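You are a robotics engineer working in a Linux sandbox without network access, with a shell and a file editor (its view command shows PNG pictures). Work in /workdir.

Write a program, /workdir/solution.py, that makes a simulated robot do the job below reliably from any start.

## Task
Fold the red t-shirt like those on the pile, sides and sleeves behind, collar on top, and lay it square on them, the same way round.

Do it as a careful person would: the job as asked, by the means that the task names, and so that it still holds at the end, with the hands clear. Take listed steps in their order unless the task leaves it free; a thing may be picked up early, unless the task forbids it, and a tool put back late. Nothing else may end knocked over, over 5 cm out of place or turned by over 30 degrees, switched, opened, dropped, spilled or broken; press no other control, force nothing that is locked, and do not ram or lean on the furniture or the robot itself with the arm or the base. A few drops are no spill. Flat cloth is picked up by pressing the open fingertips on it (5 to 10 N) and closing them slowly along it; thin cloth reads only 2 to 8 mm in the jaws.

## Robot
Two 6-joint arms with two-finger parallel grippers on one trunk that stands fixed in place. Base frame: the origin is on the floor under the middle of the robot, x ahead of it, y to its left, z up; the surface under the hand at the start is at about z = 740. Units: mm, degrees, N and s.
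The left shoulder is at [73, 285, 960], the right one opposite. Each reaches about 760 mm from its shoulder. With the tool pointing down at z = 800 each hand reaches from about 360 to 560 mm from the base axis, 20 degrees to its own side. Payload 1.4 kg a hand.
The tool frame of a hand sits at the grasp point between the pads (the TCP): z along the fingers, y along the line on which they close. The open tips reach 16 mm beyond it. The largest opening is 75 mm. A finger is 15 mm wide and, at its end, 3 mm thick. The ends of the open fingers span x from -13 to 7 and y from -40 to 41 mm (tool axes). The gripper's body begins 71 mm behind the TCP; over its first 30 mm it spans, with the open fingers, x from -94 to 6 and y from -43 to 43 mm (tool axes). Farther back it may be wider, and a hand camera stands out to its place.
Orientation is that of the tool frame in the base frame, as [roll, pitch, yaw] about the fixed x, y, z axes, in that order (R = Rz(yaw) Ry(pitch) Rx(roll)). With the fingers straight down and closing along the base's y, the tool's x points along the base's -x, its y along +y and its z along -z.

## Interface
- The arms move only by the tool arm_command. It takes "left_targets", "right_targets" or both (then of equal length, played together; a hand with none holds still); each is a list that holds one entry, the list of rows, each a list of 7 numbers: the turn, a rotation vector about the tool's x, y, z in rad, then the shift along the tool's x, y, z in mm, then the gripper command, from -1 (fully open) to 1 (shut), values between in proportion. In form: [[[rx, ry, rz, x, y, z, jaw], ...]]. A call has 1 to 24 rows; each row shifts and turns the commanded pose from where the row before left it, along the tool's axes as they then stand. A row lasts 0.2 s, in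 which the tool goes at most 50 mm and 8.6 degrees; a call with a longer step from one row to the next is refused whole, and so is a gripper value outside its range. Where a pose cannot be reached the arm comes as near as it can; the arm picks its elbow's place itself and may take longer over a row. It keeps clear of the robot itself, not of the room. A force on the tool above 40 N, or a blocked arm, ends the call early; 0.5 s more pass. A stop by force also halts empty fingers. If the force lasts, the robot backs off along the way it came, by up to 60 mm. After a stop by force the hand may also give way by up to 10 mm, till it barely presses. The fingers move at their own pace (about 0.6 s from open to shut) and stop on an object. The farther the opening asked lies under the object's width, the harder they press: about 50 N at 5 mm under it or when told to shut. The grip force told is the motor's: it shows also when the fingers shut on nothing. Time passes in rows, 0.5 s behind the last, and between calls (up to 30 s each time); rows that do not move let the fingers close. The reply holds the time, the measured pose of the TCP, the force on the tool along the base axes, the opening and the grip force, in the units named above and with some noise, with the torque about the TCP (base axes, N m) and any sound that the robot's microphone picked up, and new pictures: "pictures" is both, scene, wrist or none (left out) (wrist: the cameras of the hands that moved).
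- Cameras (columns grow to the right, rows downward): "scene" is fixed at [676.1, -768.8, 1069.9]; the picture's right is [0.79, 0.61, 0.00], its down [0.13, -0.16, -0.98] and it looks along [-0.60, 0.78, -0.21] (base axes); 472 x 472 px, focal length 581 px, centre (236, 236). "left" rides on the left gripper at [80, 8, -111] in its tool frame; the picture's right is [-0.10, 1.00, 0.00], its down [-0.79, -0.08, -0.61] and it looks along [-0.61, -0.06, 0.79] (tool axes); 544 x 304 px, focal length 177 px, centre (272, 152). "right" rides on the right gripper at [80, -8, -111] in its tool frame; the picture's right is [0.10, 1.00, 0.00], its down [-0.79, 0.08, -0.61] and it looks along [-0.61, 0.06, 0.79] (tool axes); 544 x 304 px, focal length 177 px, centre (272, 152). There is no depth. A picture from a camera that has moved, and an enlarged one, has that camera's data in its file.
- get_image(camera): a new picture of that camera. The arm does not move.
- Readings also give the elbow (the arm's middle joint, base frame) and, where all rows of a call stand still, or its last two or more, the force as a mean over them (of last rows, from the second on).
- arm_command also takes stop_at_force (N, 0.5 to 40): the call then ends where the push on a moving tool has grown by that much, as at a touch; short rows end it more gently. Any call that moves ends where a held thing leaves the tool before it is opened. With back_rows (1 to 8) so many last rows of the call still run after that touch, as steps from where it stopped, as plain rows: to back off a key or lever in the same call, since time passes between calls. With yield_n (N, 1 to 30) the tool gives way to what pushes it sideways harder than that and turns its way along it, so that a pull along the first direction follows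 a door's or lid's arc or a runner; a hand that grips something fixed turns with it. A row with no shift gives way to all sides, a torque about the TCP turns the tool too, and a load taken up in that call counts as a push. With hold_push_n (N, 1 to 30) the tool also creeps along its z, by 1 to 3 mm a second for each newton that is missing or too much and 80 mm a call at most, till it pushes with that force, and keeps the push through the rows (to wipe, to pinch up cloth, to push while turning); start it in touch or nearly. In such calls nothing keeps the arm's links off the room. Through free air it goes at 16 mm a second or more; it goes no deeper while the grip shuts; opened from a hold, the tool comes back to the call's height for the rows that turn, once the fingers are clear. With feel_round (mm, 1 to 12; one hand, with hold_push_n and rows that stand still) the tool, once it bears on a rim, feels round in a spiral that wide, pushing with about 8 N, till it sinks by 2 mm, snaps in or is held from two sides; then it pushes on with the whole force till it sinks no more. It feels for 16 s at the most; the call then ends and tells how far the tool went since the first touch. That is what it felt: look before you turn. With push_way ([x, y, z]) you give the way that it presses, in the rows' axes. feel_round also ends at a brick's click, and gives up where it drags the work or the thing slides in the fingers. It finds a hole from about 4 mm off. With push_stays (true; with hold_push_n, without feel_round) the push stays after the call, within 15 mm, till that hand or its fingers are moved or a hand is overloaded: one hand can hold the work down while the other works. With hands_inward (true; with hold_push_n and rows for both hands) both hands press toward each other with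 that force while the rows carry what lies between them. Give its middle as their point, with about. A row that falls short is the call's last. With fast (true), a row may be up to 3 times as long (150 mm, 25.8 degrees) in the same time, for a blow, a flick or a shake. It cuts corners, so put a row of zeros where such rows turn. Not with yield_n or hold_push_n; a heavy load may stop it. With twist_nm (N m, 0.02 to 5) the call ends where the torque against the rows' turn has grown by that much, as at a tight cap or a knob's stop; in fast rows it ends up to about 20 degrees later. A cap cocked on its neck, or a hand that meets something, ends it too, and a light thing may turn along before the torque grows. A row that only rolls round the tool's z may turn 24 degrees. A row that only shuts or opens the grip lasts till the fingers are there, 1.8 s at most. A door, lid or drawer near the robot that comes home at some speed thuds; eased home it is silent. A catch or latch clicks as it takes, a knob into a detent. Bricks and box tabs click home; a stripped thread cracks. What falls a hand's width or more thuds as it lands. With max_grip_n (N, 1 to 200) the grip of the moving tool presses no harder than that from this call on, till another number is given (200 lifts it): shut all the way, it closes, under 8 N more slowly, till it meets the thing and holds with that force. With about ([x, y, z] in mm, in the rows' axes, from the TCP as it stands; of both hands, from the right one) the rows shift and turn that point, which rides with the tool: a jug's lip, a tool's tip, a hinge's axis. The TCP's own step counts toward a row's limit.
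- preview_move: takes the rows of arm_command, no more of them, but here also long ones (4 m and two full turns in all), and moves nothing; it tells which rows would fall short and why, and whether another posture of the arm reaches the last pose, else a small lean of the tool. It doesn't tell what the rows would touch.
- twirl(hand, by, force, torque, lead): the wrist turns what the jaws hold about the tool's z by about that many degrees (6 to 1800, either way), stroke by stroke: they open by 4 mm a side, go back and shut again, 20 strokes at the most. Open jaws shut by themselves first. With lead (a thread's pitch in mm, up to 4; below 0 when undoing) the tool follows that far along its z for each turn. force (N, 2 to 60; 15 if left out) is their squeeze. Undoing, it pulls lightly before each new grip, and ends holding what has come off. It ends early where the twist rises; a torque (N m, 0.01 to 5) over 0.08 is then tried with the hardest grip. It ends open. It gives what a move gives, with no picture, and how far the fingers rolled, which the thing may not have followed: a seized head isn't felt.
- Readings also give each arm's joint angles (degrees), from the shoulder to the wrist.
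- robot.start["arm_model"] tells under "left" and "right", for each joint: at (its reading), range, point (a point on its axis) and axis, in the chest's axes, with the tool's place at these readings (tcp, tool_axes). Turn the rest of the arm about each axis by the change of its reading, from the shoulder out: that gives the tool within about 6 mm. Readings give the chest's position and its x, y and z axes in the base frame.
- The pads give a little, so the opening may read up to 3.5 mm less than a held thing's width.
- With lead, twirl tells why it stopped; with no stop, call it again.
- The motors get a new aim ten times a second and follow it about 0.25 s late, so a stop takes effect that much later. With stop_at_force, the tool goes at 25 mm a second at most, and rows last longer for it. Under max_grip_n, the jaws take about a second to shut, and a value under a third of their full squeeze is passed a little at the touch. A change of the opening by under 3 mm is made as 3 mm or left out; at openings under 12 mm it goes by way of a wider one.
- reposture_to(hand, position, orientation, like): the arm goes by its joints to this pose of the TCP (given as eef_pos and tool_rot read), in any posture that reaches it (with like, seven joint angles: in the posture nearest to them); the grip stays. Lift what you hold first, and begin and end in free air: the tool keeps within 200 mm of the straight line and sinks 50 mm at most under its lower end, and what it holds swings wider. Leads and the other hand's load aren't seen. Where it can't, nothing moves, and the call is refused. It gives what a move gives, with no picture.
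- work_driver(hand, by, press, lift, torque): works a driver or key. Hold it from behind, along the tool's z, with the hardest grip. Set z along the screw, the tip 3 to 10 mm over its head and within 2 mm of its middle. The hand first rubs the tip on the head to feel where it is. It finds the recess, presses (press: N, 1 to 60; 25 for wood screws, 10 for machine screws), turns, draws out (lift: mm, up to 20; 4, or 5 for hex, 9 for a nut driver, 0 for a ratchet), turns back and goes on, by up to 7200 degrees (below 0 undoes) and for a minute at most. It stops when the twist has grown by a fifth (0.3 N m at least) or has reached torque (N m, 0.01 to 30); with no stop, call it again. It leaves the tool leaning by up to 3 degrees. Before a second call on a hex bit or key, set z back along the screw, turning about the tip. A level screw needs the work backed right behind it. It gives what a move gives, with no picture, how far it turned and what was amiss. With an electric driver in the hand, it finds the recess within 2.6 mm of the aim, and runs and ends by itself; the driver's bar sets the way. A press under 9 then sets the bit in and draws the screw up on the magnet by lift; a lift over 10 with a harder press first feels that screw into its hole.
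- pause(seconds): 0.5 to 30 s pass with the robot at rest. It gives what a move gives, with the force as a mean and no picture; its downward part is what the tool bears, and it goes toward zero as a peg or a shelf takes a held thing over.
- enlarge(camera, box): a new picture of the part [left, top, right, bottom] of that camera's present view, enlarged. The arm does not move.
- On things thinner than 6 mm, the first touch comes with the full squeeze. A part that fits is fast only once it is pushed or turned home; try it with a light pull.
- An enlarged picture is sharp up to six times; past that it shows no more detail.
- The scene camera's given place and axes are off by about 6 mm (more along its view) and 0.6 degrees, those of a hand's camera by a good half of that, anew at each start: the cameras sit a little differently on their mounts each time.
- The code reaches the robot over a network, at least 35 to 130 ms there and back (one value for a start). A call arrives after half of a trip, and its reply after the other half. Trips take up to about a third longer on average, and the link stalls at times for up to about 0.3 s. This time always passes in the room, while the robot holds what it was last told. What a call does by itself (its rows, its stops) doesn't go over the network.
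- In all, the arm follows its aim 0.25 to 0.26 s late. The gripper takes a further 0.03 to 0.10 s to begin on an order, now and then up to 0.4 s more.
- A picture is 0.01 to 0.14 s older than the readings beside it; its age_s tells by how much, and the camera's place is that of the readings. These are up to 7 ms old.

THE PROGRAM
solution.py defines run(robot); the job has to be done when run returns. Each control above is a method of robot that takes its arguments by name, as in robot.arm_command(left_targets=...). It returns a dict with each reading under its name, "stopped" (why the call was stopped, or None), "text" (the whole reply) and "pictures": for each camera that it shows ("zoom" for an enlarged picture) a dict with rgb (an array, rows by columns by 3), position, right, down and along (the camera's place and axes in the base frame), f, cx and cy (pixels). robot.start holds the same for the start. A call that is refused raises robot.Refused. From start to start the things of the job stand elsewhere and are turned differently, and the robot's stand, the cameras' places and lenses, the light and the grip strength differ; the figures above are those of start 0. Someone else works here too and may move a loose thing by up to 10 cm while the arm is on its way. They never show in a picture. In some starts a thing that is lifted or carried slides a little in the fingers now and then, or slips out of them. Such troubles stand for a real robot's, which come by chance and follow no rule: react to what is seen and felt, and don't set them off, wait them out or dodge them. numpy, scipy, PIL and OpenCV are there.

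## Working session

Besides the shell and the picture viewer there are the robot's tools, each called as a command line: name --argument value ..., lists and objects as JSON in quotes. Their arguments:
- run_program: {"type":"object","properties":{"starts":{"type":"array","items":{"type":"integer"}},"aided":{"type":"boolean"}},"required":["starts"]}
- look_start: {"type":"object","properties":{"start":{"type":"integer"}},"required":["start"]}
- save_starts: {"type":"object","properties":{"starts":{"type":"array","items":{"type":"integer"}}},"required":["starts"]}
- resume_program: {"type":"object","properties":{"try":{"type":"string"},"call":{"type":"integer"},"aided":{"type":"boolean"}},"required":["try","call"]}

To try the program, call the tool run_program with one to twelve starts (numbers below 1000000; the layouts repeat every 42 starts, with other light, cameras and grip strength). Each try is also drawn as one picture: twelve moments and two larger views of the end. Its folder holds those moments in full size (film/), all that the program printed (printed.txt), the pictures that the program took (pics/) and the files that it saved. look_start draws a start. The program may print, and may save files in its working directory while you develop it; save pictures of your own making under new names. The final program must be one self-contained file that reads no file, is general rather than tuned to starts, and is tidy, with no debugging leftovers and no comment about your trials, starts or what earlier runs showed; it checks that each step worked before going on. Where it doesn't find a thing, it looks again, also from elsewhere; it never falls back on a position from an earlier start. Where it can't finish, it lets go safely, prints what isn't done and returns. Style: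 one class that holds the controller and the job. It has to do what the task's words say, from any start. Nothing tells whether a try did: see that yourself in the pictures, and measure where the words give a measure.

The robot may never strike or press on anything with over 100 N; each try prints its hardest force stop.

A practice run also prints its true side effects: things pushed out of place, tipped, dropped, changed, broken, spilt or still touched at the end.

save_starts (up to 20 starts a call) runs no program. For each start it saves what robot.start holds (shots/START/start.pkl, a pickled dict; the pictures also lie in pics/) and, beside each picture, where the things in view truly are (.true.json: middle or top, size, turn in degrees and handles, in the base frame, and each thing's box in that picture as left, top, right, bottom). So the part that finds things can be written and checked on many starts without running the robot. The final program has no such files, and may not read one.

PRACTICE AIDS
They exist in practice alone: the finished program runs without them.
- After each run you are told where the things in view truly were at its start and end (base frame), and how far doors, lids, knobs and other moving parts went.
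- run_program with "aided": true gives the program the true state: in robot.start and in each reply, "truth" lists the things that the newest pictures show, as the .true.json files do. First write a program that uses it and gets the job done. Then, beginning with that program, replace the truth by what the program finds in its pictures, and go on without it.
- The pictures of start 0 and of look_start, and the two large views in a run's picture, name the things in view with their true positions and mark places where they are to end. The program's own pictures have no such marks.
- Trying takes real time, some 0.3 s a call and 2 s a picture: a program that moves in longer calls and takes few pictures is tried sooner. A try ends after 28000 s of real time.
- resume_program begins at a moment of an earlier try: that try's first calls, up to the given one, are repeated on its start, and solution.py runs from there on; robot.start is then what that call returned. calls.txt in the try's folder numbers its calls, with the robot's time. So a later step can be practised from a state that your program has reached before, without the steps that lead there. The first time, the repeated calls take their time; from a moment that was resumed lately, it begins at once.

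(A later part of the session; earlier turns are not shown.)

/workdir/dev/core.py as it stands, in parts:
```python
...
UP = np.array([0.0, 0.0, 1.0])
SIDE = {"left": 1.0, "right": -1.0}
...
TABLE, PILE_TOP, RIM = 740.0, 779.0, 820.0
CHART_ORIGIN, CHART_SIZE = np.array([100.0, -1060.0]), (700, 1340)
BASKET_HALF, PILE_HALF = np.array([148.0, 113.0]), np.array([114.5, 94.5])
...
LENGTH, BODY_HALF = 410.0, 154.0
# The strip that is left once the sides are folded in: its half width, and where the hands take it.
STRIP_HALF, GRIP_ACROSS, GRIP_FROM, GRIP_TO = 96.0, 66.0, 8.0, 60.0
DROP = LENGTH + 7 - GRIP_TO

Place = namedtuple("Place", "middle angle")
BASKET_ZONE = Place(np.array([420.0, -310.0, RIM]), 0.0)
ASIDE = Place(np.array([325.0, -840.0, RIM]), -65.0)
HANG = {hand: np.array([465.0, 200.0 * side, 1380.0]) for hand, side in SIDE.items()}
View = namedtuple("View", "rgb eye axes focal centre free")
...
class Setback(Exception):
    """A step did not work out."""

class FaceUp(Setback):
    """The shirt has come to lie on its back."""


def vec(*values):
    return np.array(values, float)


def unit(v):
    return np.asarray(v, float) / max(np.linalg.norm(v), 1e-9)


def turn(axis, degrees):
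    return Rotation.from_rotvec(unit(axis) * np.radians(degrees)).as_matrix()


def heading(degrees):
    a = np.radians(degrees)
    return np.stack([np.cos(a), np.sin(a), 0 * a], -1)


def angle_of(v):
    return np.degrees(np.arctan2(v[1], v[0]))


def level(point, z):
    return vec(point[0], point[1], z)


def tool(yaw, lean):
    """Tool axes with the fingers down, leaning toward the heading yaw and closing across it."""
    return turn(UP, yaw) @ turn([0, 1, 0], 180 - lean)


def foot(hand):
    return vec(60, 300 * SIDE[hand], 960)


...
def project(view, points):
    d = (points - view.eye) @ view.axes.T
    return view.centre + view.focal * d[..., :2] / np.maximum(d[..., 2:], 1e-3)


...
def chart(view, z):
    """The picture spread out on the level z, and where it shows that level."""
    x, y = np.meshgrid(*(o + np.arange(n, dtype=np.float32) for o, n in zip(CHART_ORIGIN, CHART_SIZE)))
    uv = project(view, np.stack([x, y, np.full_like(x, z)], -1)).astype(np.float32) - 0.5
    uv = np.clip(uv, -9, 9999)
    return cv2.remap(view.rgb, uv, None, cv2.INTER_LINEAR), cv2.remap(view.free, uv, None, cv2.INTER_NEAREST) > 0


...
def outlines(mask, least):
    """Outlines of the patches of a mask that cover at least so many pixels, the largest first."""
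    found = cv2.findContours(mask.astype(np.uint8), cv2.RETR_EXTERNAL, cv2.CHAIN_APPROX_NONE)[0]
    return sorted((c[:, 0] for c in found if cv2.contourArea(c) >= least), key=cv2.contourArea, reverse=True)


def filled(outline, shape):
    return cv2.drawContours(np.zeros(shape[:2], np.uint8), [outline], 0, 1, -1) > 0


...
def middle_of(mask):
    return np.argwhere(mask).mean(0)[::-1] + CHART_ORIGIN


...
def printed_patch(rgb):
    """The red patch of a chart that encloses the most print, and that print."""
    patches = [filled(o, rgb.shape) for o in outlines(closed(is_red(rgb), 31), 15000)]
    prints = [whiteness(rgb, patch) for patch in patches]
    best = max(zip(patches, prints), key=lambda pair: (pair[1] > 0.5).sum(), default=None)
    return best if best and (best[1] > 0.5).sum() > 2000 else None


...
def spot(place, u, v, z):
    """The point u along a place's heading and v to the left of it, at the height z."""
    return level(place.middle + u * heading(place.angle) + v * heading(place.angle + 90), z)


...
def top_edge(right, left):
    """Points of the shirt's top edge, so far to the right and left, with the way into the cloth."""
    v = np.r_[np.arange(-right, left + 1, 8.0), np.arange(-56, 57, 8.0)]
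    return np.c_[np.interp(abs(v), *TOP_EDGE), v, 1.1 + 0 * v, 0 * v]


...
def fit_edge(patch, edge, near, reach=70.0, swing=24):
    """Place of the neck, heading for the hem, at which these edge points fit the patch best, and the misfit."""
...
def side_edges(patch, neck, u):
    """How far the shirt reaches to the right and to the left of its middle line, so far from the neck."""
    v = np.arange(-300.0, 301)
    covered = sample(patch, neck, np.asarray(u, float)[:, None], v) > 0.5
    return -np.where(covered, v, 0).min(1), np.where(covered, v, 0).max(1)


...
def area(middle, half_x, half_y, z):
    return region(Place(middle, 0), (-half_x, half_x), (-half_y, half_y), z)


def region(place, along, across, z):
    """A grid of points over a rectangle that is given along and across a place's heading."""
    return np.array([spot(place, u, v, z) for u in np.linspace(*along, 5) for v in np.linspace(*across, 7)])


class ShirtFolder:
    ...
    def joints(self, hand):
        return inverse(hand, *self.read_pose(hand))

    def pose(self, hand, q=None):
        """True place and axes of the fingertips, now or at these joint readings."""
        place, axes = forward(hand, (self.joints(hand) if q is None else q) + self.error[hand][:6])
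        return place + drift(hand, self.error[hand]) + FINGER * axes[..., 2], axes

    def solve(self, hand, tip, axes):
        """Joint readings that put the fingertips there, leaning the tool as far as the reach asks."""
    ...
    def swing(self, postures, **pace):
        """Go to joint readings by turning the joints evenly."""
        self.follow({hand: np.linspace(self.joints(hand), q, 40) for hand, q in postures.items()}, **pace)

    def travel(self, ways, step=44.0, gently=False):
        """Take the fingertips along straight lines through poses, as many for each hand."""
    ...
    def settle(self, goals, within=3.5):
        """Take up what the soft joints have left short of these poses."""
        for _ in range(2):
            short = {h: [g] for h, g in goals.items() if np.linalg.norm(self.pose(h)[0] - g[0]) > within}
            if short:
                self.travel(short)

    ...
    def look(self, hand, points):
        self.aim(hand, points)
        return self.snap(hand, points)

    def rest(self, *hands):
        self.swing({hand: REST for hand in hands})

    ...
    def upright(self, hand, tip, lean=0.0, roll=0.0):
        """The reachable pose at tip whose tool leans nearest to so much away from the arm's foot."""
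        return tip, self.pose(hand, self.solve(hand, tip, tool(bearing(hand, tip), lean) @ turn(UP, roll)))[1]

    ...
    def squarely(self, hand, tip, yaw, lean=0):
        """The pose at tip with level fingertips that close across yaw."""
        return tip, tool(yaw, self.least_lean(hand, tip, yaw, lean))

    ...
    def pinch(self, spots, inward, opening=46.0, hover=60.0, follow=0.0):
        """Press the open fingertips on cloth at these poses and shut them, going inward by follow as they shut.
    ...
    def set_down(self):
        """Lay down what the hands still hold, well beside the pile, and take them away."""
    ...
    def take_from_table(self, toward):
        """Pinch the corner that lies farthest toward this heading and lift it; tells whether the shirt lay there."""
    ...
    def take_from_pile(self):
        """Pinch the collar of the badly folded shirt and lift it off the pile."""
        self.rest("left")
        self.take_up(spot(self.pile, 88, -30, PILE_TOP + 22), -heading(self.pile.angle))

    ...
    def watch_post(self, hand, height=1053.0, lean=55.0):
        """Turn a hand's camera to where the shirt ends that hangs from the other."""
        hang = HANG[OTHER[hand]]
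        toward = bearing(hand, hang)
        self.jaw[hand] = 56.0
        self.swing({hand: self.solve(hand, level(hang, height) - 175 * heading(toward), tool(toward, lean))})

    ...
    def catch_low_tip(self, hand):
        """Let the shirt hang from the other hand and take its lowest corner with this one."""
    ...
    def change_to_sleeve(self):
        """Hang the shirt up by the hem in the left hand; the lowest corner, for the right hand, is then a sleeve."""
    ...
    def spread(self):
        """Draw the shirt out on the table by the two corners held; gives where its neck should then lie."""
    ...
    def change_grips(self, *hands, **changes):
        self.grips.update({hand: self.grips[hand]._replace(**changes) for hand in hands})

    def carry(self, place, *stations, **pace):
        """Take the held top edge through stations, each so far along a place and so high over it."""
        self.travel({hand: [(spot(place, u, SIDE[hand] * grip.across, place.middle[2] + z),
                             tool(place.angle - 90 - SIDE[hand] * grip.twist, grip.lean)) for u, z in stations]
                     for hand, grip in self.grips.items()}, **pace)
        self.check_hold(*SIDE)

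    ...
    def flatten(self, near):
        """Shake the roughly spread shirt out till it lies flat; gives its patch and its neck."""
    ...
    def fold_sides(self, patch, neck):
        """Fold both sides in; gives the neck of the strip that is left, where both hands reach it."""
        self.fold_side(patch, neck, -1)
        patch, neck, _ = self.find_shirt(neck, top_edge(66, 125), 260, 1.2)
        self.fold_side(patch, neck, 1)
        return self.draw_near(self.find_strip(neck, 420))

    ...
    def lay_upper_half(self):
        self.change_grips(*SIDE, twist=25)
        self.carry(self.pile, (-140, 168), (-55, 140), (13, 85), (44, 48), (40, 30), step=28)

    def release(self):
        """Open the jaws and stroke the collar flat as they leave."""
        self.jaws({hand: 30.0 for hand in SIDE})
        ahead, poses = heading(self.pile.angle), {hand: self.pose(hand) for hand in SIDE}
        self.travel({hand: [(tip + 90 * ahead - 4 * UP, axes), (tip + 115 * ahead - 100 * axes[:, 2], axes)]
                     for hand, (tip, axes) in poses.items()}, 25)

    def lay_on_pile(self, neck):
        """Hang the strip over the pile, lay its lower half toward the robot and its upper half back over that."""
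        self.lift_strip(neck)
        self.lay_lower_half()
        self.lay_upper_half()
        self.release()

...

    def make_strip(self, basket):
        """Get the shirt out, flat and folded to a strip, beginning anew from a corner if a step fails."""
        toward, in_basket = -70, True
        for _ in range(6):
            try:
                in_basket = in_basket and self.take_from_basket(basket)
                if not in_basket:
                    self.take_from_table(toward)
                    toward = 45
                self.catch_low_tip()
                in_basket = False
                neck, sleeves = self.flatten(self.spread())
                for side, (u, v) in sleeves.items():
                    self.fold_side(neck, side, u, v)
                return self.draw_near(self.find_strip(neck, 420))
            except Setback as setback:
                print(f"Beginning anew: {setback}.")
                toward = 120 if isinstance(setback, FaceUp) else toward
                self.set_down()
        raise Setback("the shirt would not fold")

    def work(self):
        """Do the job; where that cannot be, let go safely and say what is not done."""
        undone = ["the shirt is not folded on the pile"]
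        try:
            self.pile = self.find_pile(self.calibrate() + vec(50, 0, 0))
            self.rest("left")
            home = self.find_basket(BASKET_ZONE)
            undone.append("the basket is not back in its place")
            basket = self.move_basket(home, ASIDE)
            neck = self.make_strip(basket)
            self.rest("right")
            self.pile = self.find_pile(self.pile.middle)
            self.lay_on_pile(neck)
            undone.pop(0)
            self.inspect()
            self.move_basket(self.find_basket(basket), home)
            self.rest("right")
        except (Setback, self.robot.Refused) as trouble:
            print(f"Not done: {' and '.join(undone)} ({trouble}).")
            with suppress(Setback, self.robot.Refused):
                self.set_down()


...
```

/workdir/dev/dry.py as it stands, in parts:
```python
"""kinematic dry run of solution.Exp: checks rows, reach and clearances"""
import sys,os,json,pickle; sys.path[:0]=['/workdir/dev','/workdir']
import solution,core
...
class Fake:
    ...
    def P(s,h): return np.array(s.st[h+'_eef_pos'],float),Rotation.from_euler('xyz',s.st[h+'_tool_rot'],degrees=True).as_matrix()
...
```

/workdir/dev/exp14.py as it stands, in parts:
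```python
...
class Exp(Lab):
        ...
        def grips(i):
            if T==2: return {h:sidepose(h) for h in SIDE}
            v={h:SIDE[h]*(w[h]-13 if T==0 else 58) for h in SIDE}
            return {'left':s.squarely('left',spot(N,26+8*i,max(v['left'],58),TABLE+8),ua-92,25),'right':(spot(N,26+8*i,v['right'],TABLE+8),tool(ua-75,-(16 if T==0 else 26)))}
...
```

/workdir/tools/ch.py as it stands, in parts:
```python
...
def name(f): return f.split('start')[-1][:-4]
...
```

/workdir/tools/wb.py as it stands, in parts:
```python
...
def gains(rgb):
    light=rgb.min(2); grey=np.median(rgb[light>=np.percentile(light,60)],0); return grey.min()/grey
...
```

```bash
cd /workdir; cat > /tmp/edlib.py <<'E'
import re
p='/workdir/dev/core.py'; s=open(p).read()
def rep(a,b):
    global s
    assert s.count(a)==1,(s.count(a),a); s=s.replace(a,b)
def method(name,new,cls=True):
    global s
    ind='    ' if cls else ''
    m=re.search(r'^%sdef %s\(.*?(?=^%s(def |# ----)|^def |^class )'%(ind,name,ind),s,re.S|re.M); assert m,name
    tail=m.group(0)[len(m.group(0).rstrip('\n')):]
    s=s[:m.start()]+(new.strip('\n')+tail if new else '')+s[m.end():]
def save(): open(p,'w').write(s)
E
cat > /tmp/ed.py <<'E'
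exec(open('/tmp/edlib.py').read())
rep('96.0, 66.0, 8.0, 60.0','90.0, 66.0, 8.0, 60.0')
rep('''class FaceUp(Setback):
    """The shirt has come to lie on its back."""
''','''class FaceUp(Setback):
    """The shirt has come to lie on its back."""


class Untidy(Setback):
    """The shirt lies on the pile, but not neatly."""
''')
method('inspect','''
    def tuck(self, u):
        """Push both sides of the folded shirt in with the open fingers, so far along the pile."""
        self.jaw = {hand: 54.0 for hand in SIDE}
        ways = {hand: [(spot(self.pile, u, side * (v + 3 * side), PILE_TOP + z), tool(self.pile.angle - 90 + turned, lean))
                       for v, z in ((145, 100), (145, 6), (98, 6), (125, 8), (135, 100))]
                for (hand, side), turned, lean in zip(SIDE.items(), (0, 12), (15, -10))}
        self.swing({hand: self.solve(hand, *way[0]) for hand, way in ways.items()})
        self.travel({hand: way[1:2] for hand, way in ways.items()})
        self.settle({hand: way[1] for hand, way in ways.items()})
        self.travel({hand: way[2:] for hand, way in ways.items()}, 18)

    def inspect(self):
        """The outline of what lies on the pile and the middle of its print, along and across the pile."""
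        self.rest("right")
        found = printed_patch(chart(self.look("left", area(self.pile.middle, 160, 150, PILE_TOP + 10)), PILE_TOP + 25)[0])
        self.rest("left")
        if not found:
            raise Untidy("the print is not on top")
        points = np.r_[outlines(found[0], 0)[0] + CHART_ORIGIN, [middle_of(found[1] > 0.5)]]
        points = (points - self.pile.middle[:2]) @ turn(UP, self.pile.angle)[:2, :2]
        return points[:-1], points[-1]

    def check_packet(self):
        outline, mark = self.inspect()
        if (abs(outline).max(0) > PILE_HALF + 22).any() or (abs(mark - [-24, 0]) > [22, 14]).any():
            raise Untidy("the shirt does not lie square on the pile")
''')
method('make_strip','''
    def fold(self, basket):
        """Fold the shirt onto the pile; when a step fails, take it up from where it lies and begin anew."""
        in_basket, on_pile, toward = True, False, -110
        for attempt in range(ATTEMPTS):
            try:
                in_basket = in_basket and self.take_from_basket(basket)
                if not in_basket and not self.take_from_table(toward):
                    if not on_pile:
                        raise Setback("the shirt is not to be seen")
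                    self.take_from_pile()
                self.catch_low_tip("left")
                if not in_basket:
                    self.change_to_sleeve()
                toward, in_basket, on_pile = -110 if in_basket or toward == 45 else 45, False, False
                patch, neck = self.flatten(self.spread())
                toward = -110
                neck = self.fold_sides(patch, neck)
                self.rest("right")
                self.pile, on_pile = self.find_pile(self.pile.middle), True
                self.lay_on_pile(neck)
                return self.check_packet()
            except Setback as setback:
                if attempt == ATTEMPTS - 1:
                    raise
                print(f"Beginning anew: {setback}.")
                toward = 120 if isinstance(setback, FaceUp) else toward
                self.set_down()
''')
rep('''            neck = self.make_strip(basket)
            self.rest("right")
            self.pile = self.find_pile(self.pile.middle)
            self.lay_on_pile(neck)
            undone.pop(0)
            self.inspect()
''','''            self.fold(basket)
            undone.pop(0)
''')
rep('DROP = LENGTH + 7 - GRIP_TO\n','DROP = LENGTH + 7 - GRIP_TO\nATTEMPTS = 6\n')
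save()
E
python3 /tmp/ed.py
cat > dev/lab.py <<'E'
"""logging, pictures and truth around the core class"""
import os,pickle,time,contextlib,traceback,sys
import core
from core import *
np.set_printoptions(precision=1,suppress=True,linewidth=220)
TAGS=dict(calibrate='cal',find_pile='pile',move_basket='basket',find_basket='basket',take_from_basket='heap',take_from_table='regrip',take_from_pile='off',catch_low_tip='hang',change_to_sleeve='change',spread='lay',flatten='first',shake_out='shake',smooth='wipe',fold_side='sleeve',find_strip='strip',draw_near='drag',lift_strip='lift',tuck='tuck',release='release',lay_lower_half='lower',lay_upper_half='upper',inspect='end',set_down='down')
class TimeUp(Exception): pass
class Lab(ShirtFolder):
    LIMIT=78*60
    def __init__(s,robot):
        super().__init__(robot); s.n=0; s.np=0; s.tag='cal'; s.t0=time.time(); s.trace=open('trace.txt','w'); s.off=np.zeros(3); s.things={}; s.N=None
        s.no=int(os.getcwd().split('start')[-1].split('_')[0]); s.dry=os.getcwd().startswith('/tmp'); s.note_truth()
        for m,t in TAGS.items():
            if hasattr(s,m): setattr(s,m,s.tagged(getattr(s,m),t))
        def fit(patch,edge,near,*a):
            M,m=fit_edge(patch,edge,near,*a)
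            if not a:
                s.N=M; s.say('neck',s.local(near,M.middle)[:2],M.middle[:2].round(),'%.1f misfit %.2f'%(M.angle,m),s.local(M,s.corners()))
                if s.tag in('strip','half'): s.say('edges',*[e.astype(int) for e in side_edges(patch,M,[30,60,100,140,180,240,300,360])])
            else: s.say('collar %.2f'%m)
            return M,m
        core.fit_edge=fit
    def tagged(s,f,t):
        def g(*a,**k):
            s.tag=t; r=f(*a,**k)
            if t=='cal' and 'pile' in s.things: P=s.things['pile']; s.off=level(r-(np.array(P['centre'])-52*heading(P['yaw']+90)),0); s.say('off',s.off,s.error['left'][3:6],s.error['right'][3:6],s.gains['left'],s.gains['right'])
            if t=='pile' and 'pile' in s.things: P=s.things['pile']; s.say(r.middle,'%.0f'%r.angle,s.local(r,P['centre']+s.off),'%.1f'%(r.angle-P['yaw']-90))
            if t=='hang': s.say('caught',*[(h[0],int(np.argmin(d)),int(d.min())) for h in SIDE for d in [np.linalg.norm(s.corners()-s.pose(h)[0],axis=1)]],'span %.0f'%np.linalg.norm(s.pose('left')[0]-s.pose('right')[0]))
            if t=='shake': s.tag='shaken'
            if t=='wipe': s.tag='flat'
            if t=='sleeve': s.tag='half'
            if t=='end':
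                s.scene(area(s.pile.middle,150,150,790)); s.note(); s.say('outline',r[0].min(0).round(),r[0].max(0).round(),'mark',r[1].round())
                if 'shirt' in s.things: T=s.things['shirt']; s.say('box',s.local(s.pile,np.array(T['corners'])+s.off),T['top_z'],s.local(s.pile,s.things['pile']['centre']+s.off))
            return r
        return g
    def note_truth(s):
        for t in s.state.get('truth',[]):
            k={'red t-shirt':'shirt','shirt basket':'basket'}.get(t['name'],'pile' if t['centre'][2]>760 else 'low'); s.things[k]=t
    def call(s,name,**a):
        if time.time()-s.t0>s.LIMIT: raise TimeUp()
        r=super().call(name,**a); s.n+=1; s.note_truth(); st=s.state; T=s.things.get('shirt',{})
        print(s.n,name[:3],s.tag,'%.1f %.0f'%(st['time'],time.time()-s.t0),*[x for h in SIDE for x in(h[0].upper(),s.pose(h)[0].round().astype(int).tolist(),st[h+'_contact_force'],st[h+'_opening'],st[h+'_grip_force'])],'|',T.get('own_corners'),T.get('neck'),T.get('lies_open'),r.get('stopped') or '',file=s.trace,flush=True)
        if r.get('stopped'): print('  stopped',s.tag,r['stopped'][:110])
        return r
    def snap(s,hand,points=None):
        v=super().snap(hand,points); s.np+=1
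        if not s.dry:
            n=f'{s.np:02d}_{s.tag}'; cv2.imwrite(n+'.png',v.rgb[...,::-1])
            pickle.dump(dict(view=v._asdict(),things=dict(s.things),off=s.off,hand=hand,pose={h:s.pose(h) for h in SIDE},q=s.joints(hand),error=s.error,jaw=dict(s.jaw),pile=s.pile and tuple(s.pile),N=s.N and tuple(s.N)),open(n+'.pkl','wb'))
        return v
    def scene(s,points):
        if s.dry: return
        p=s.robot.start['pictures']['scene']; v=View(p['rgb'],vec(*p['position']),np.array([p[k] for k in('right','down','along')]),p['f'],vec(p['cx'],p['cy']),None)
        uv=project(v,points); box=np.r_[np.clip(uv.min(0)-10,0,440),np.clip(uv.max(0)+10,30,472)]
        z=s.call('enlarge',camera='scene',box=[int(b) for b in box])['pictures']['zoom']; s.np+=1; cv2.imwrite(f'{s.np:02d}_{s.tag}_scene.png',z['rgb'][...,::-1])
    def say(s,*a): print('%.0f'%s.state['time'],s.tag,*a,flush=True)
    def corners(s):
        T=s.things.get('shirt'); return np.array(T['own_corners']+[T['neck']])+s.off if T else np.zeros((5,3))
    def press(s,h,*a):
        p0=s.pose(h)[0]; t=s.state['time']; w=super().press(h,*a); b=s.N.angle if s.N else 0
        s.say('press',h[0],s.local(s.N,p0) if s.N else p0.round(),'slide',((s.pose(h)[0]-p0)@turn(UP,b)).round(),'r %.0f t %.1f'%(np.linalg.norm((p0-foot(h))[:2]),s.state['time']-t),s.state[h+'_opening'],s.state[h+'_grip_force']); return w
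    def local(s,P,p): return ((p-P.middle)@turn(UP,P.angle)).round().astype(int).tolist()
    def note(s,*a): s.say(*a,s.local(s.pile,np.array([s.pose(h)[0] for h in SIDE])),s.local(s.pile,s.corners()),[s.state[h+'_opening'] for h in SIDE])
    def follow(s,*a,**k):
        try: super().follow(*a,**k)
        except Setback as e: s.say('SHORT',e,s.state.get('text','')[:300]); raise
    def fold_edge(s,N,side):
        e=95. if s.dry else super().fold_edge(N,side); s.say('edge',e,s.local(N,s.pose('right')[0])); return e
def quiet(cls):
    def run(robot):
        with open('log.txt','w',buffering=1) as o, contextlib.redirect_stdout(o):
            try: cls(robot).job()
            except TimeUp: print('time up')
            except Exception: traceback.print_exc(file=o)
    return run
E
cat > dev/exp25.py <<'E'
import sys; sys.path.insert(0,'/workdir/dev')
from lab import *
STARTS=(222,223,224,225,226,227,228,229,230,231,232,233)
class Exp(Lab):
    def job(s):
        i=STARTS.index(s.no); core.STRIP_HALF=(87.,90.,93.)[i%3]; s.final=('T47','T47','L47','T62')[i//3]; s.say('PLAN',core.STRIP_HALF,s.final); s.packets=0
        s.work()
    def setting(s,k):
        s.grips=dict(s.base); s.change_grips(*SIDE,twist=int(k[1:]))
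        if k[0]=='L': s.change_grips('left',lean=46); s.change_grips('right',lean=-34)
    def lift_strip(s,neck): super().lift_strip(neck); s.say(s.grips)
    def take_top(s,*a): super().take_top(*a); s.say('grips',[(int(g.twist),g.lean) for g in s.grips.values()])
    def lay_lower_half(s):
        s.base=dict(s.grips); order=[k for k in ('T25','T47','L47','T62') if k!=s.final]+[s.final]
        for k in order if not s.packets else order[-1:]:
            s.setting(k); s.carry(s.pile,(25,DROP+42),gently=k=='T25' or s.packets>0); s.call('pause',seconds=.8)
            if not s.dry: s.snap('right')
            s.note('HANG',k,[int(angle_of(s.pose(h)[1][:,1])-s.pile.angle+180)%180 for h in SIDE])
        s.scene(area(s.pile.middle+200*UP,120,150,800)+np.outer(np.arange(35)%2,400*UP))
        s.carry(s.pile,*[(u,DROP-z) for u,z in ((15,4),(-40,24),(-97,62),(-140,115),(-148,165))],step=28)
        if not s.dry: s.snap('right'); s.snap('left')
        s.note('LAND'); s.grips=dict(s.base)
    def check_packet(s):
        s.packets+=1; s.inspect(); s.tuck(42); s.tuck(-55); s.inspect()
        if s.packets==1: raise Untidy('test')
    def find_strip(s,near,length):
        patch,_=s.survey(near,(-30,length),(-130,150)); neck,m=core.fit_edge(patch,top_edge(66,66),near); r,l=side_edges(patch,neck,[40,60,80]); mid=(l-r)/2
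        return Place(spot(neck,0,mid.mean(),TABLE),neck.angle)
run=quiet(Exp)
E
cp dev/exp25.py solution.py
cat > tools/f.py <<'E'
import sys; sys.path.insert(0,'/workdir/dev')
from dry import *
FAIL=os.environ.get('FAIL','')
class D(solution.Exp):
    fails=0
    def snap(s,h,points=None): return None
    def survey(s,N,U,V):
        s.jaw={h:0. for h in SIDE}; s.swing({"left": s.solve("left", vec(380, 70, 1000), tool(-70, 25))}); s.look('right',region(N,U,V,TABLE))
        if s.tag=='regrip' and not FAIL: raise Setback('none')
        h=[(0,0),(-3,25),(-13,51),(33,132),(92,238),(185,198),(169,162),(418,152)] if s.tag in('first','flat','shaken','half','regrip') else [(0,0),(-3,25),(-13,51),(8,88),(410,95)]
        pts=h+[(u,-v) for u,v in h[::-1]]
        if s.tag=='regrip': pts=[(0,0),(-13,51),(92,238),(185,198),(420,110),(110,-200),(33,-132),(-13,-51)]; N=Place(vec(297,-400,740),35)
        return filled(np.int32([spot(N,u,v,0)[:2]-CHART_ORIGIN for u,v in pts]),CHART_SIZE[::-1]),False
    def check_hold(s,*h):
        if s.tag==FAIL and s.fails<2: s.fails+=1; raise Setback('test')
    def calibrate(s):
        s.jaw={h:0. for h in SIDE}; s.rest(*SIDE); return np.array(s.things['pile']['centre'])-[52,0,0]
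    def find_pile(s,n): s.look('left',area(n,150,150,780)); P=s.things['pile']; return Place(level(P['centre'],PILE_TOP),P['yaw']+90)
    def find_basket(s,n,*a):
        s.look('right',area(n.middle,150,130,790)); B=s.things['basket']; return Place(level(B['centre'],RIM),(B['yaw']+90)%180-90) if n is BASKET_ZONE else n
    def take_from_basket(s,b):
        old=core.chart; rgb=np.zeros(CHART_SIZE[::-1]+(3,),np.uint8); cv2.fillPoly(rgb,[np.int32([spot(b,u,v,0)[:2]-CHART_ORIGIN for u,v in((-89,-53),(60,-60),(60,60),(-40,60))])],(200,50,50))
        core.chart=lambda *a:(rgb,None); r=super().take_from_basket(b); core.chart=old; return r
    def inspect(s): s.rest('right'); s.look("left", area(s.pile.middle, 160, 150, PILE_TOP + 10)); s.rest('left'); return np.array([[100.,90],[-100,-90]]),vec(-24,0)
    def sight_low_tip(s,h,b=None):
        p,R=s.pose(h); e=p+R@vec(80,0,-127); t=vec(430,-185*SIDE[h],950 if h=='left' else 900); return e,unit(t-e)
import traceback
for n in map(int,sys.argv[1:]):
    os.makedirs(f'/tmp/fk/start{n}',exist_ok=True); os.chdir(f'/tmp/fk/start{n}'); f=Fake(n); j=f.job=D(f); print('=====',n,j.things['pile']['centre'],j.things['pile']['yaw']+90,end=' ')
    try: j.job()
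    except Exception: print('Error',j.tag,traceback.format_exc()[-350:].replace('\n',' '))
    print('===== t',round(f.st['time']))
E
python3 -W ignore tools/f.py 222 224 231 232 | grep -oE "===== .{0,48}|FAKE.*|Error.*|Not done.*|Beginning.*|SHORT.*|grips.*|HANG .{16}"
```

```text
===== 222 [340.0, 11.0, 771.0] -1.0 0 cal PLAN 87.0 T4
grips [(11, 38), (25, -14)]
FAKE shake {'right table': -1}
grips [(25, 38), (25, -14)]
HANG T25 [156, 22] [[
HANG L47 [150, 50] [[
HANG T62 [132, 69] [[
HANG T47 [134, 48] [[
Beginning anew: test.
FAKE hang {'right pile': -4}
grips [(11, 38), (25, -14)]
FAKE shake {'right table': -1}
grips [(25, 38), (25, -14)]
HANG T47 [134, 48] [[
===== t 503
===== 224 [362.0, -44.0, 771.0] -6.0 0 cal PLAN 93.0 T
grips [(12, 38), (25, -14)]
FAKE shake {'right table': -1}
grips [(18, 38), (25, -14)]
HANG T25 [157, 23] [[
HANG L47 [145, 52] [[
HANG T62 [130, 69] [[
HANG T47 [131, 49] [[
Beginning anew: test.
FAKE hang {'right pile': -3}
grips [(12, 38), (25, -14)]
FAKE shake {'right table': -1}
grips [(18, 38), (25, -14)]
HANG T47 [131, 49] [[
===== t 524
===== 231 [364.0, -70.0, 771.0] 6.0 0 cal PLAN 87.0 T6
grips [(13, 38), (25, -14)]
FAKE shake {'left pile': -3, 'right table': -1}
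grips [(9, 38), (25, -14)]
HANG T25 [158, 26] [[
HANG T47 [133, 55] [[
HANG L47 [133, 63] [[
HANG T62 [116, 73] [[
Beginning anew: test.
grips [(13, 38), (25, -14)]
FAKE shake {'left pile': -3, 'right table': -1}
grips [(9, 38), (25, -14)]
HANG T62 [116, 73] [[
===== t 540
===== 232 [343.0, -64.0, 771.0] 5.0 0 cal PLAN 90.0 T6
grips [(13, 38), (25, -14)]
FAKE shake {'right table': -1}
grips [(11, 38), (25, -14)]
HANG T25 [158, 25] [[
HANG T47 [133, 54] [[
HANG L47 [133, 62] [[
HANG T62 [117, 72] [[
Beginning anew: test.
grips [(13, 38), (25, -14)]
FAKE shake {'right table': -1}
grips [(11, 38), (25, -14)]
HANG T62 [117, 72] [[
===== t 537
```

```bash
cd /workdir; cat > /tmp/ed.py <<'E'
exec(open('/tmp/edlib.py').read())
rep('HANG = {hand: np.array([465.0, 200.0 * side, 1380.0]) for hand, side in SIDE.items()}','HANG = {"left": np.array([465.0, 200.0, 1420.0]), "right": np.array([465.0, -200.0, 1380.0])}')
save()
E
python3 /tmp/ed.py
cat > solution.py <<'E'
import sys; sys.path.insert(0,'/workdir/dev')
from lab import *
class Exp(Lab):
    def check_hold(s,*h): pass
    def holds(s,h): return True
    def sight_low_tip(s,h,b=None):
        s.snap(h); p,R=s.pose(h); e=p+R@vec(80,0,-127); t=vec(440,-185*SIDE[h],950 if h=='left' else 925); return e,unit(t-e)
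    def job(s):
        s.say('wall',time.strftime('%H:%M:%S'))
        s.pile=P=s.find_pile(s.calibrate()+vec(50,0,0)); s.rest('left')
        for r,off in ((600,35),(628,35)):
            s.tag='skid'; b=-22; tip=level(foot('left')+r*heading(b),TABLE+12); s.N=Place(tip,b-off); s.pinch({'left':s.squarely('left',tip,b-off,38)},heading(0),52.); s.travel({'left':[(s.pose('left')[0]+130*UP,s.pose('left')[1])]})
        s.rest('left'); s.tag='twist'
        s.grips={'left':Grip(67,25,32),'right':Grip(67,25,-14)}; s.base=dict(s.grips)
        s.swing({h:s.solve(h,spot(P,25,130*SIDE[h],1150),tool(P.angle-90-25*SIDE[h],g.lean)) for h,g in s.grips.items()})
        for k in ('T25','T47','L47','T62'):
            s.grips=dict(s.base); s.change_grips(*SIDE,twist=int(k[1:]))
            if k[0]=='L': s.change_grips('left',lean=46); s.change_grips('right',lean=-34)
            try:
                s.carry(P,(25,DROP+42)); s.note(k,[int(angle_of(s.pose(h)[1][:,1])-P.angle+180)%180 for h in SIDE])
                s.carry(P,*[(u,DROP-z) for u,z in ((15,4),(-40,24),(-97,62),(-140,115),(-148,165))],step=28); s.note(k,[int(angle_of(s.pose(h)[1][:,1])-P.angle+180)%180 for h in SIDE])
                s.grips=dict(s.base); s.lay_upper_half(); s.note(k,[int(angle_of(s.pose(h)[1][:,1])-P.angle+180)%180 for h in SIDE]); s.tag='twist'
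                if k=='T62': s.release()
                else: s.carry(P,(40,200))
            except Setback as e: s.say('FAILED',k,e)
        s.rest('right'); s.rest('left'); s.tuck(42); s.tuck(-55); s.rest(*SIDE)
        s.watch_post('left'); s.catch_low_tip('left'); s.change_to_sleeve(); s.tag='lay'
        s.travel({h:[s.upright(h,vec(420,-290+d*250,1200),75,{'left':70,'right':-60}[h])] for h,d in SIDE.items()}); s.note()
        s.say('wall',time.strftime('%H:%M:%S'))
run=quiet(Exp)
E
python3 -W ignore tools/f.py 222 | grep -oE "===== .{0,48}|FAKE.*|Error.*|Not done.*|Beginning.*|SHORT.*"
```

```text
===== 222 [340.0, 11.0, 771.0] -1.0 0 cal wall 08:50:2
FAKE hang {'right pile': -4}
===== t 125
```

run_program --starts '[222,224]' --aided true

```text
start 222: the program ran to its end; ended at 206 s after 110 calls; force stops 0; side effects: party pile was pushed out of place; picture: runs/025_start222/film.png
truly, at the start (base frame, mm): red t-shirt middle [463.0, -308.0, 776.0], its own corners (two of the hem, then the upper outer ends) [[483.0, -231.0, 745.0], [468.0, -302.0, 745.0], [354.0, -324.0, 745.0], [553.0, -279.0, 745.0]], the middle of its top edge [414.0, -381.0, 749.0], 21% lying open; folded red t-shirt middle [340.0, 12.0, 771.0], turned -91.0 degrees; folded red t-shirt middle [350.0, 13.0, 750.0], turned -94.0 degrees; shirt basket middle [455.0, -302.0, 780.0], turned 162.0 degrees
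truly, at the end (base frame, mm): red t-shirt middle [479.0, -300.0, 769.0], its own corners (two of the hem, then the upper outer ends) [[482.0, -232.0, 747.0], [497.0, -279.0, 745.0], [366.0, -269.0, 745.0], [571.0, -234.0, 749.0]], the middle of its top edge [465.0, -330.0, 751.0], 23% lying open; folded red t-shirt middle [375.0, 3.0, 771.0], turned -131.0 degrees

start 224: the program ran to its end; ended at 201 s after 109 calls; force stops 0; side effects: none; picture: runs/025_start224/film.png
truly, at the start (base frame, mm): red t-shirt middle [424.0, -359.0, 776.0], its own corners (two of the hem, then the upper outer ends) [[425.0, -279.0, 745.0], [427.0, -352.0, 745.0], [322.0, -400.0, 745.0], [504.0, -310.0, 745.0]], the middle of its top edge [394.0, -441.0, 749.0], 21% lying open; folded red t-shirt middle [362.0, -43.0, 771.0], turned -96.0 degrees; folded red t-shirt middle [372.0, -46.0, 750.0], turned -99.0 degrees; shirt basket middle [414.0, -355.0, 780.0], turned 176.0 degrees
truly, at the end (base frame, mm): red t-shirt middle [416.0, -356.0, 776.0], its own corners (two of the hem, then the upper outer ends) [[420.0, -277.0, 745.0], [420.0, -350.0, 745.0], [313.0, -395.0, 745.0], [498.0, -309.0, 745.0]], the middle of its top edge [384.0, -438.0, 749.0], 20% lying open; folded red t-shirt middle [362.0, -43.0, 771.0], turned -96.0 degrees
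truly, parts that move: room light switch turns from -12 (shut) to 12 (open) degrees: 12 at the start, 12 to 12 on the way, 12 at the end
```

run_program --starts '[231,232]' --aided true

```text
start 231: the program ran to its end; ended at 149 s after 82 calls; force stops 1, the hardest at 40 N; side effects: party pile is still touched; shirt basket is still touched; picture: runs/026_start231/film.png
truly, at the start (base frame, mm): red t-shirt middle [408.0, -347.0, 776.0], its own corners (two of the hem, then the upper outer ends) [[413.0, -268.0, 745.0], [412.0, -341.0, 745.0], [304.0, -383.0, 745.0], [491.0, -303.0, 745.0]], the middle of its top edge [373.0, -428.0, 749.0], 21% lying open; shirt basket middle [399.0, -343.0, 780.0], turned 173.0 degrees; folded red t-shirt middle [364.0, -70.0, 771.0], turned -84.0 degrees; folded red t-shirt middle [376.0, -61.0, 750.0], turned -86.0 degrees
truly, at the end (base frame, mm): red t-shirt middle [384.0, -334.0, 770.0], its own corners (two of the hem, then the upper outer ends) [[408.0, -278.0, 745.0], [381.0, -349.0, 745.0], [292.0, -267.0, 748.0], [493.0, -313.0, 745.0]], the middle of its top edge [317.0, -400.0, 746.0], 23% lying open; folded red t-shirt middle [368.0, -24.0, 750.0], turned -78.0 degrees; folded red t-shirt middle [359.0, -62.0, 774.0], turned -85.0 degrees; shirt basket middle [389.0, -378.0, 780.0], turned 173.0 degrees
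truly, parts that move: room light switch turns from -12 (shut) to 12 (open) degrees: 12 at the start, 12 to 12 on the way, 12 at the end

start 232: the program ran to its end; ended at 157 s after 81 calls; force stops 0; side effects: shirt basket tipped; shirt basket is still touched; party tee is still touched; picture: runs/026_start232/film.png
truly, at the start (base frame, mm): red t-shirt middle [415.0, -337.0, 776.0], its own corners (two of the hem, then the upper outer ends) [[428.0, -259.0, 745.0], [420.0, -331.0, 745.0], [308.0, -364.0, 745.0], [502.0, -300.0, 745.0]], the middle of its top edge [374.0, -414.0, 749.0], 21% lying open; folded red t-shirt middle [343.0, -64.0, 771.0], turned -85.0 degrees; folded red t-shirt middle [355.0, -57.0, 750.0], turned -88.0 degrees; shirt basket middle [407.0, -332.0, 780.0], turned 167.0 degrees
truly, at the end (base frame, mm): red t-shirt middle [428.0, -348.0, 825.0], its own corners (two of the hem, then the upper outer ends) [[409.0, -346.0, 754.0], [413.0, -365.0, 824.0], [344.0, -293.0, 852.0], [479.0, -396.0, 759.0]], the middle of its top edge [402.0, -376.0, 921.0], 11% lying open; shirt basket middle [398.0, -322.0, 861.0], turned 145.0 degrees; folded red t-shirt middle [355.0, -56.0, 750.0], turned -88.0 degrees; folded red t-shirt middle [342.0, -63.0, 771.0], turned -86.0 degrees
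truly, parts that move: room light switch turns from -12 (shut) to 12 (open) degrees: 12 at the start, 12 to 12 on the way, 12 at the end
```

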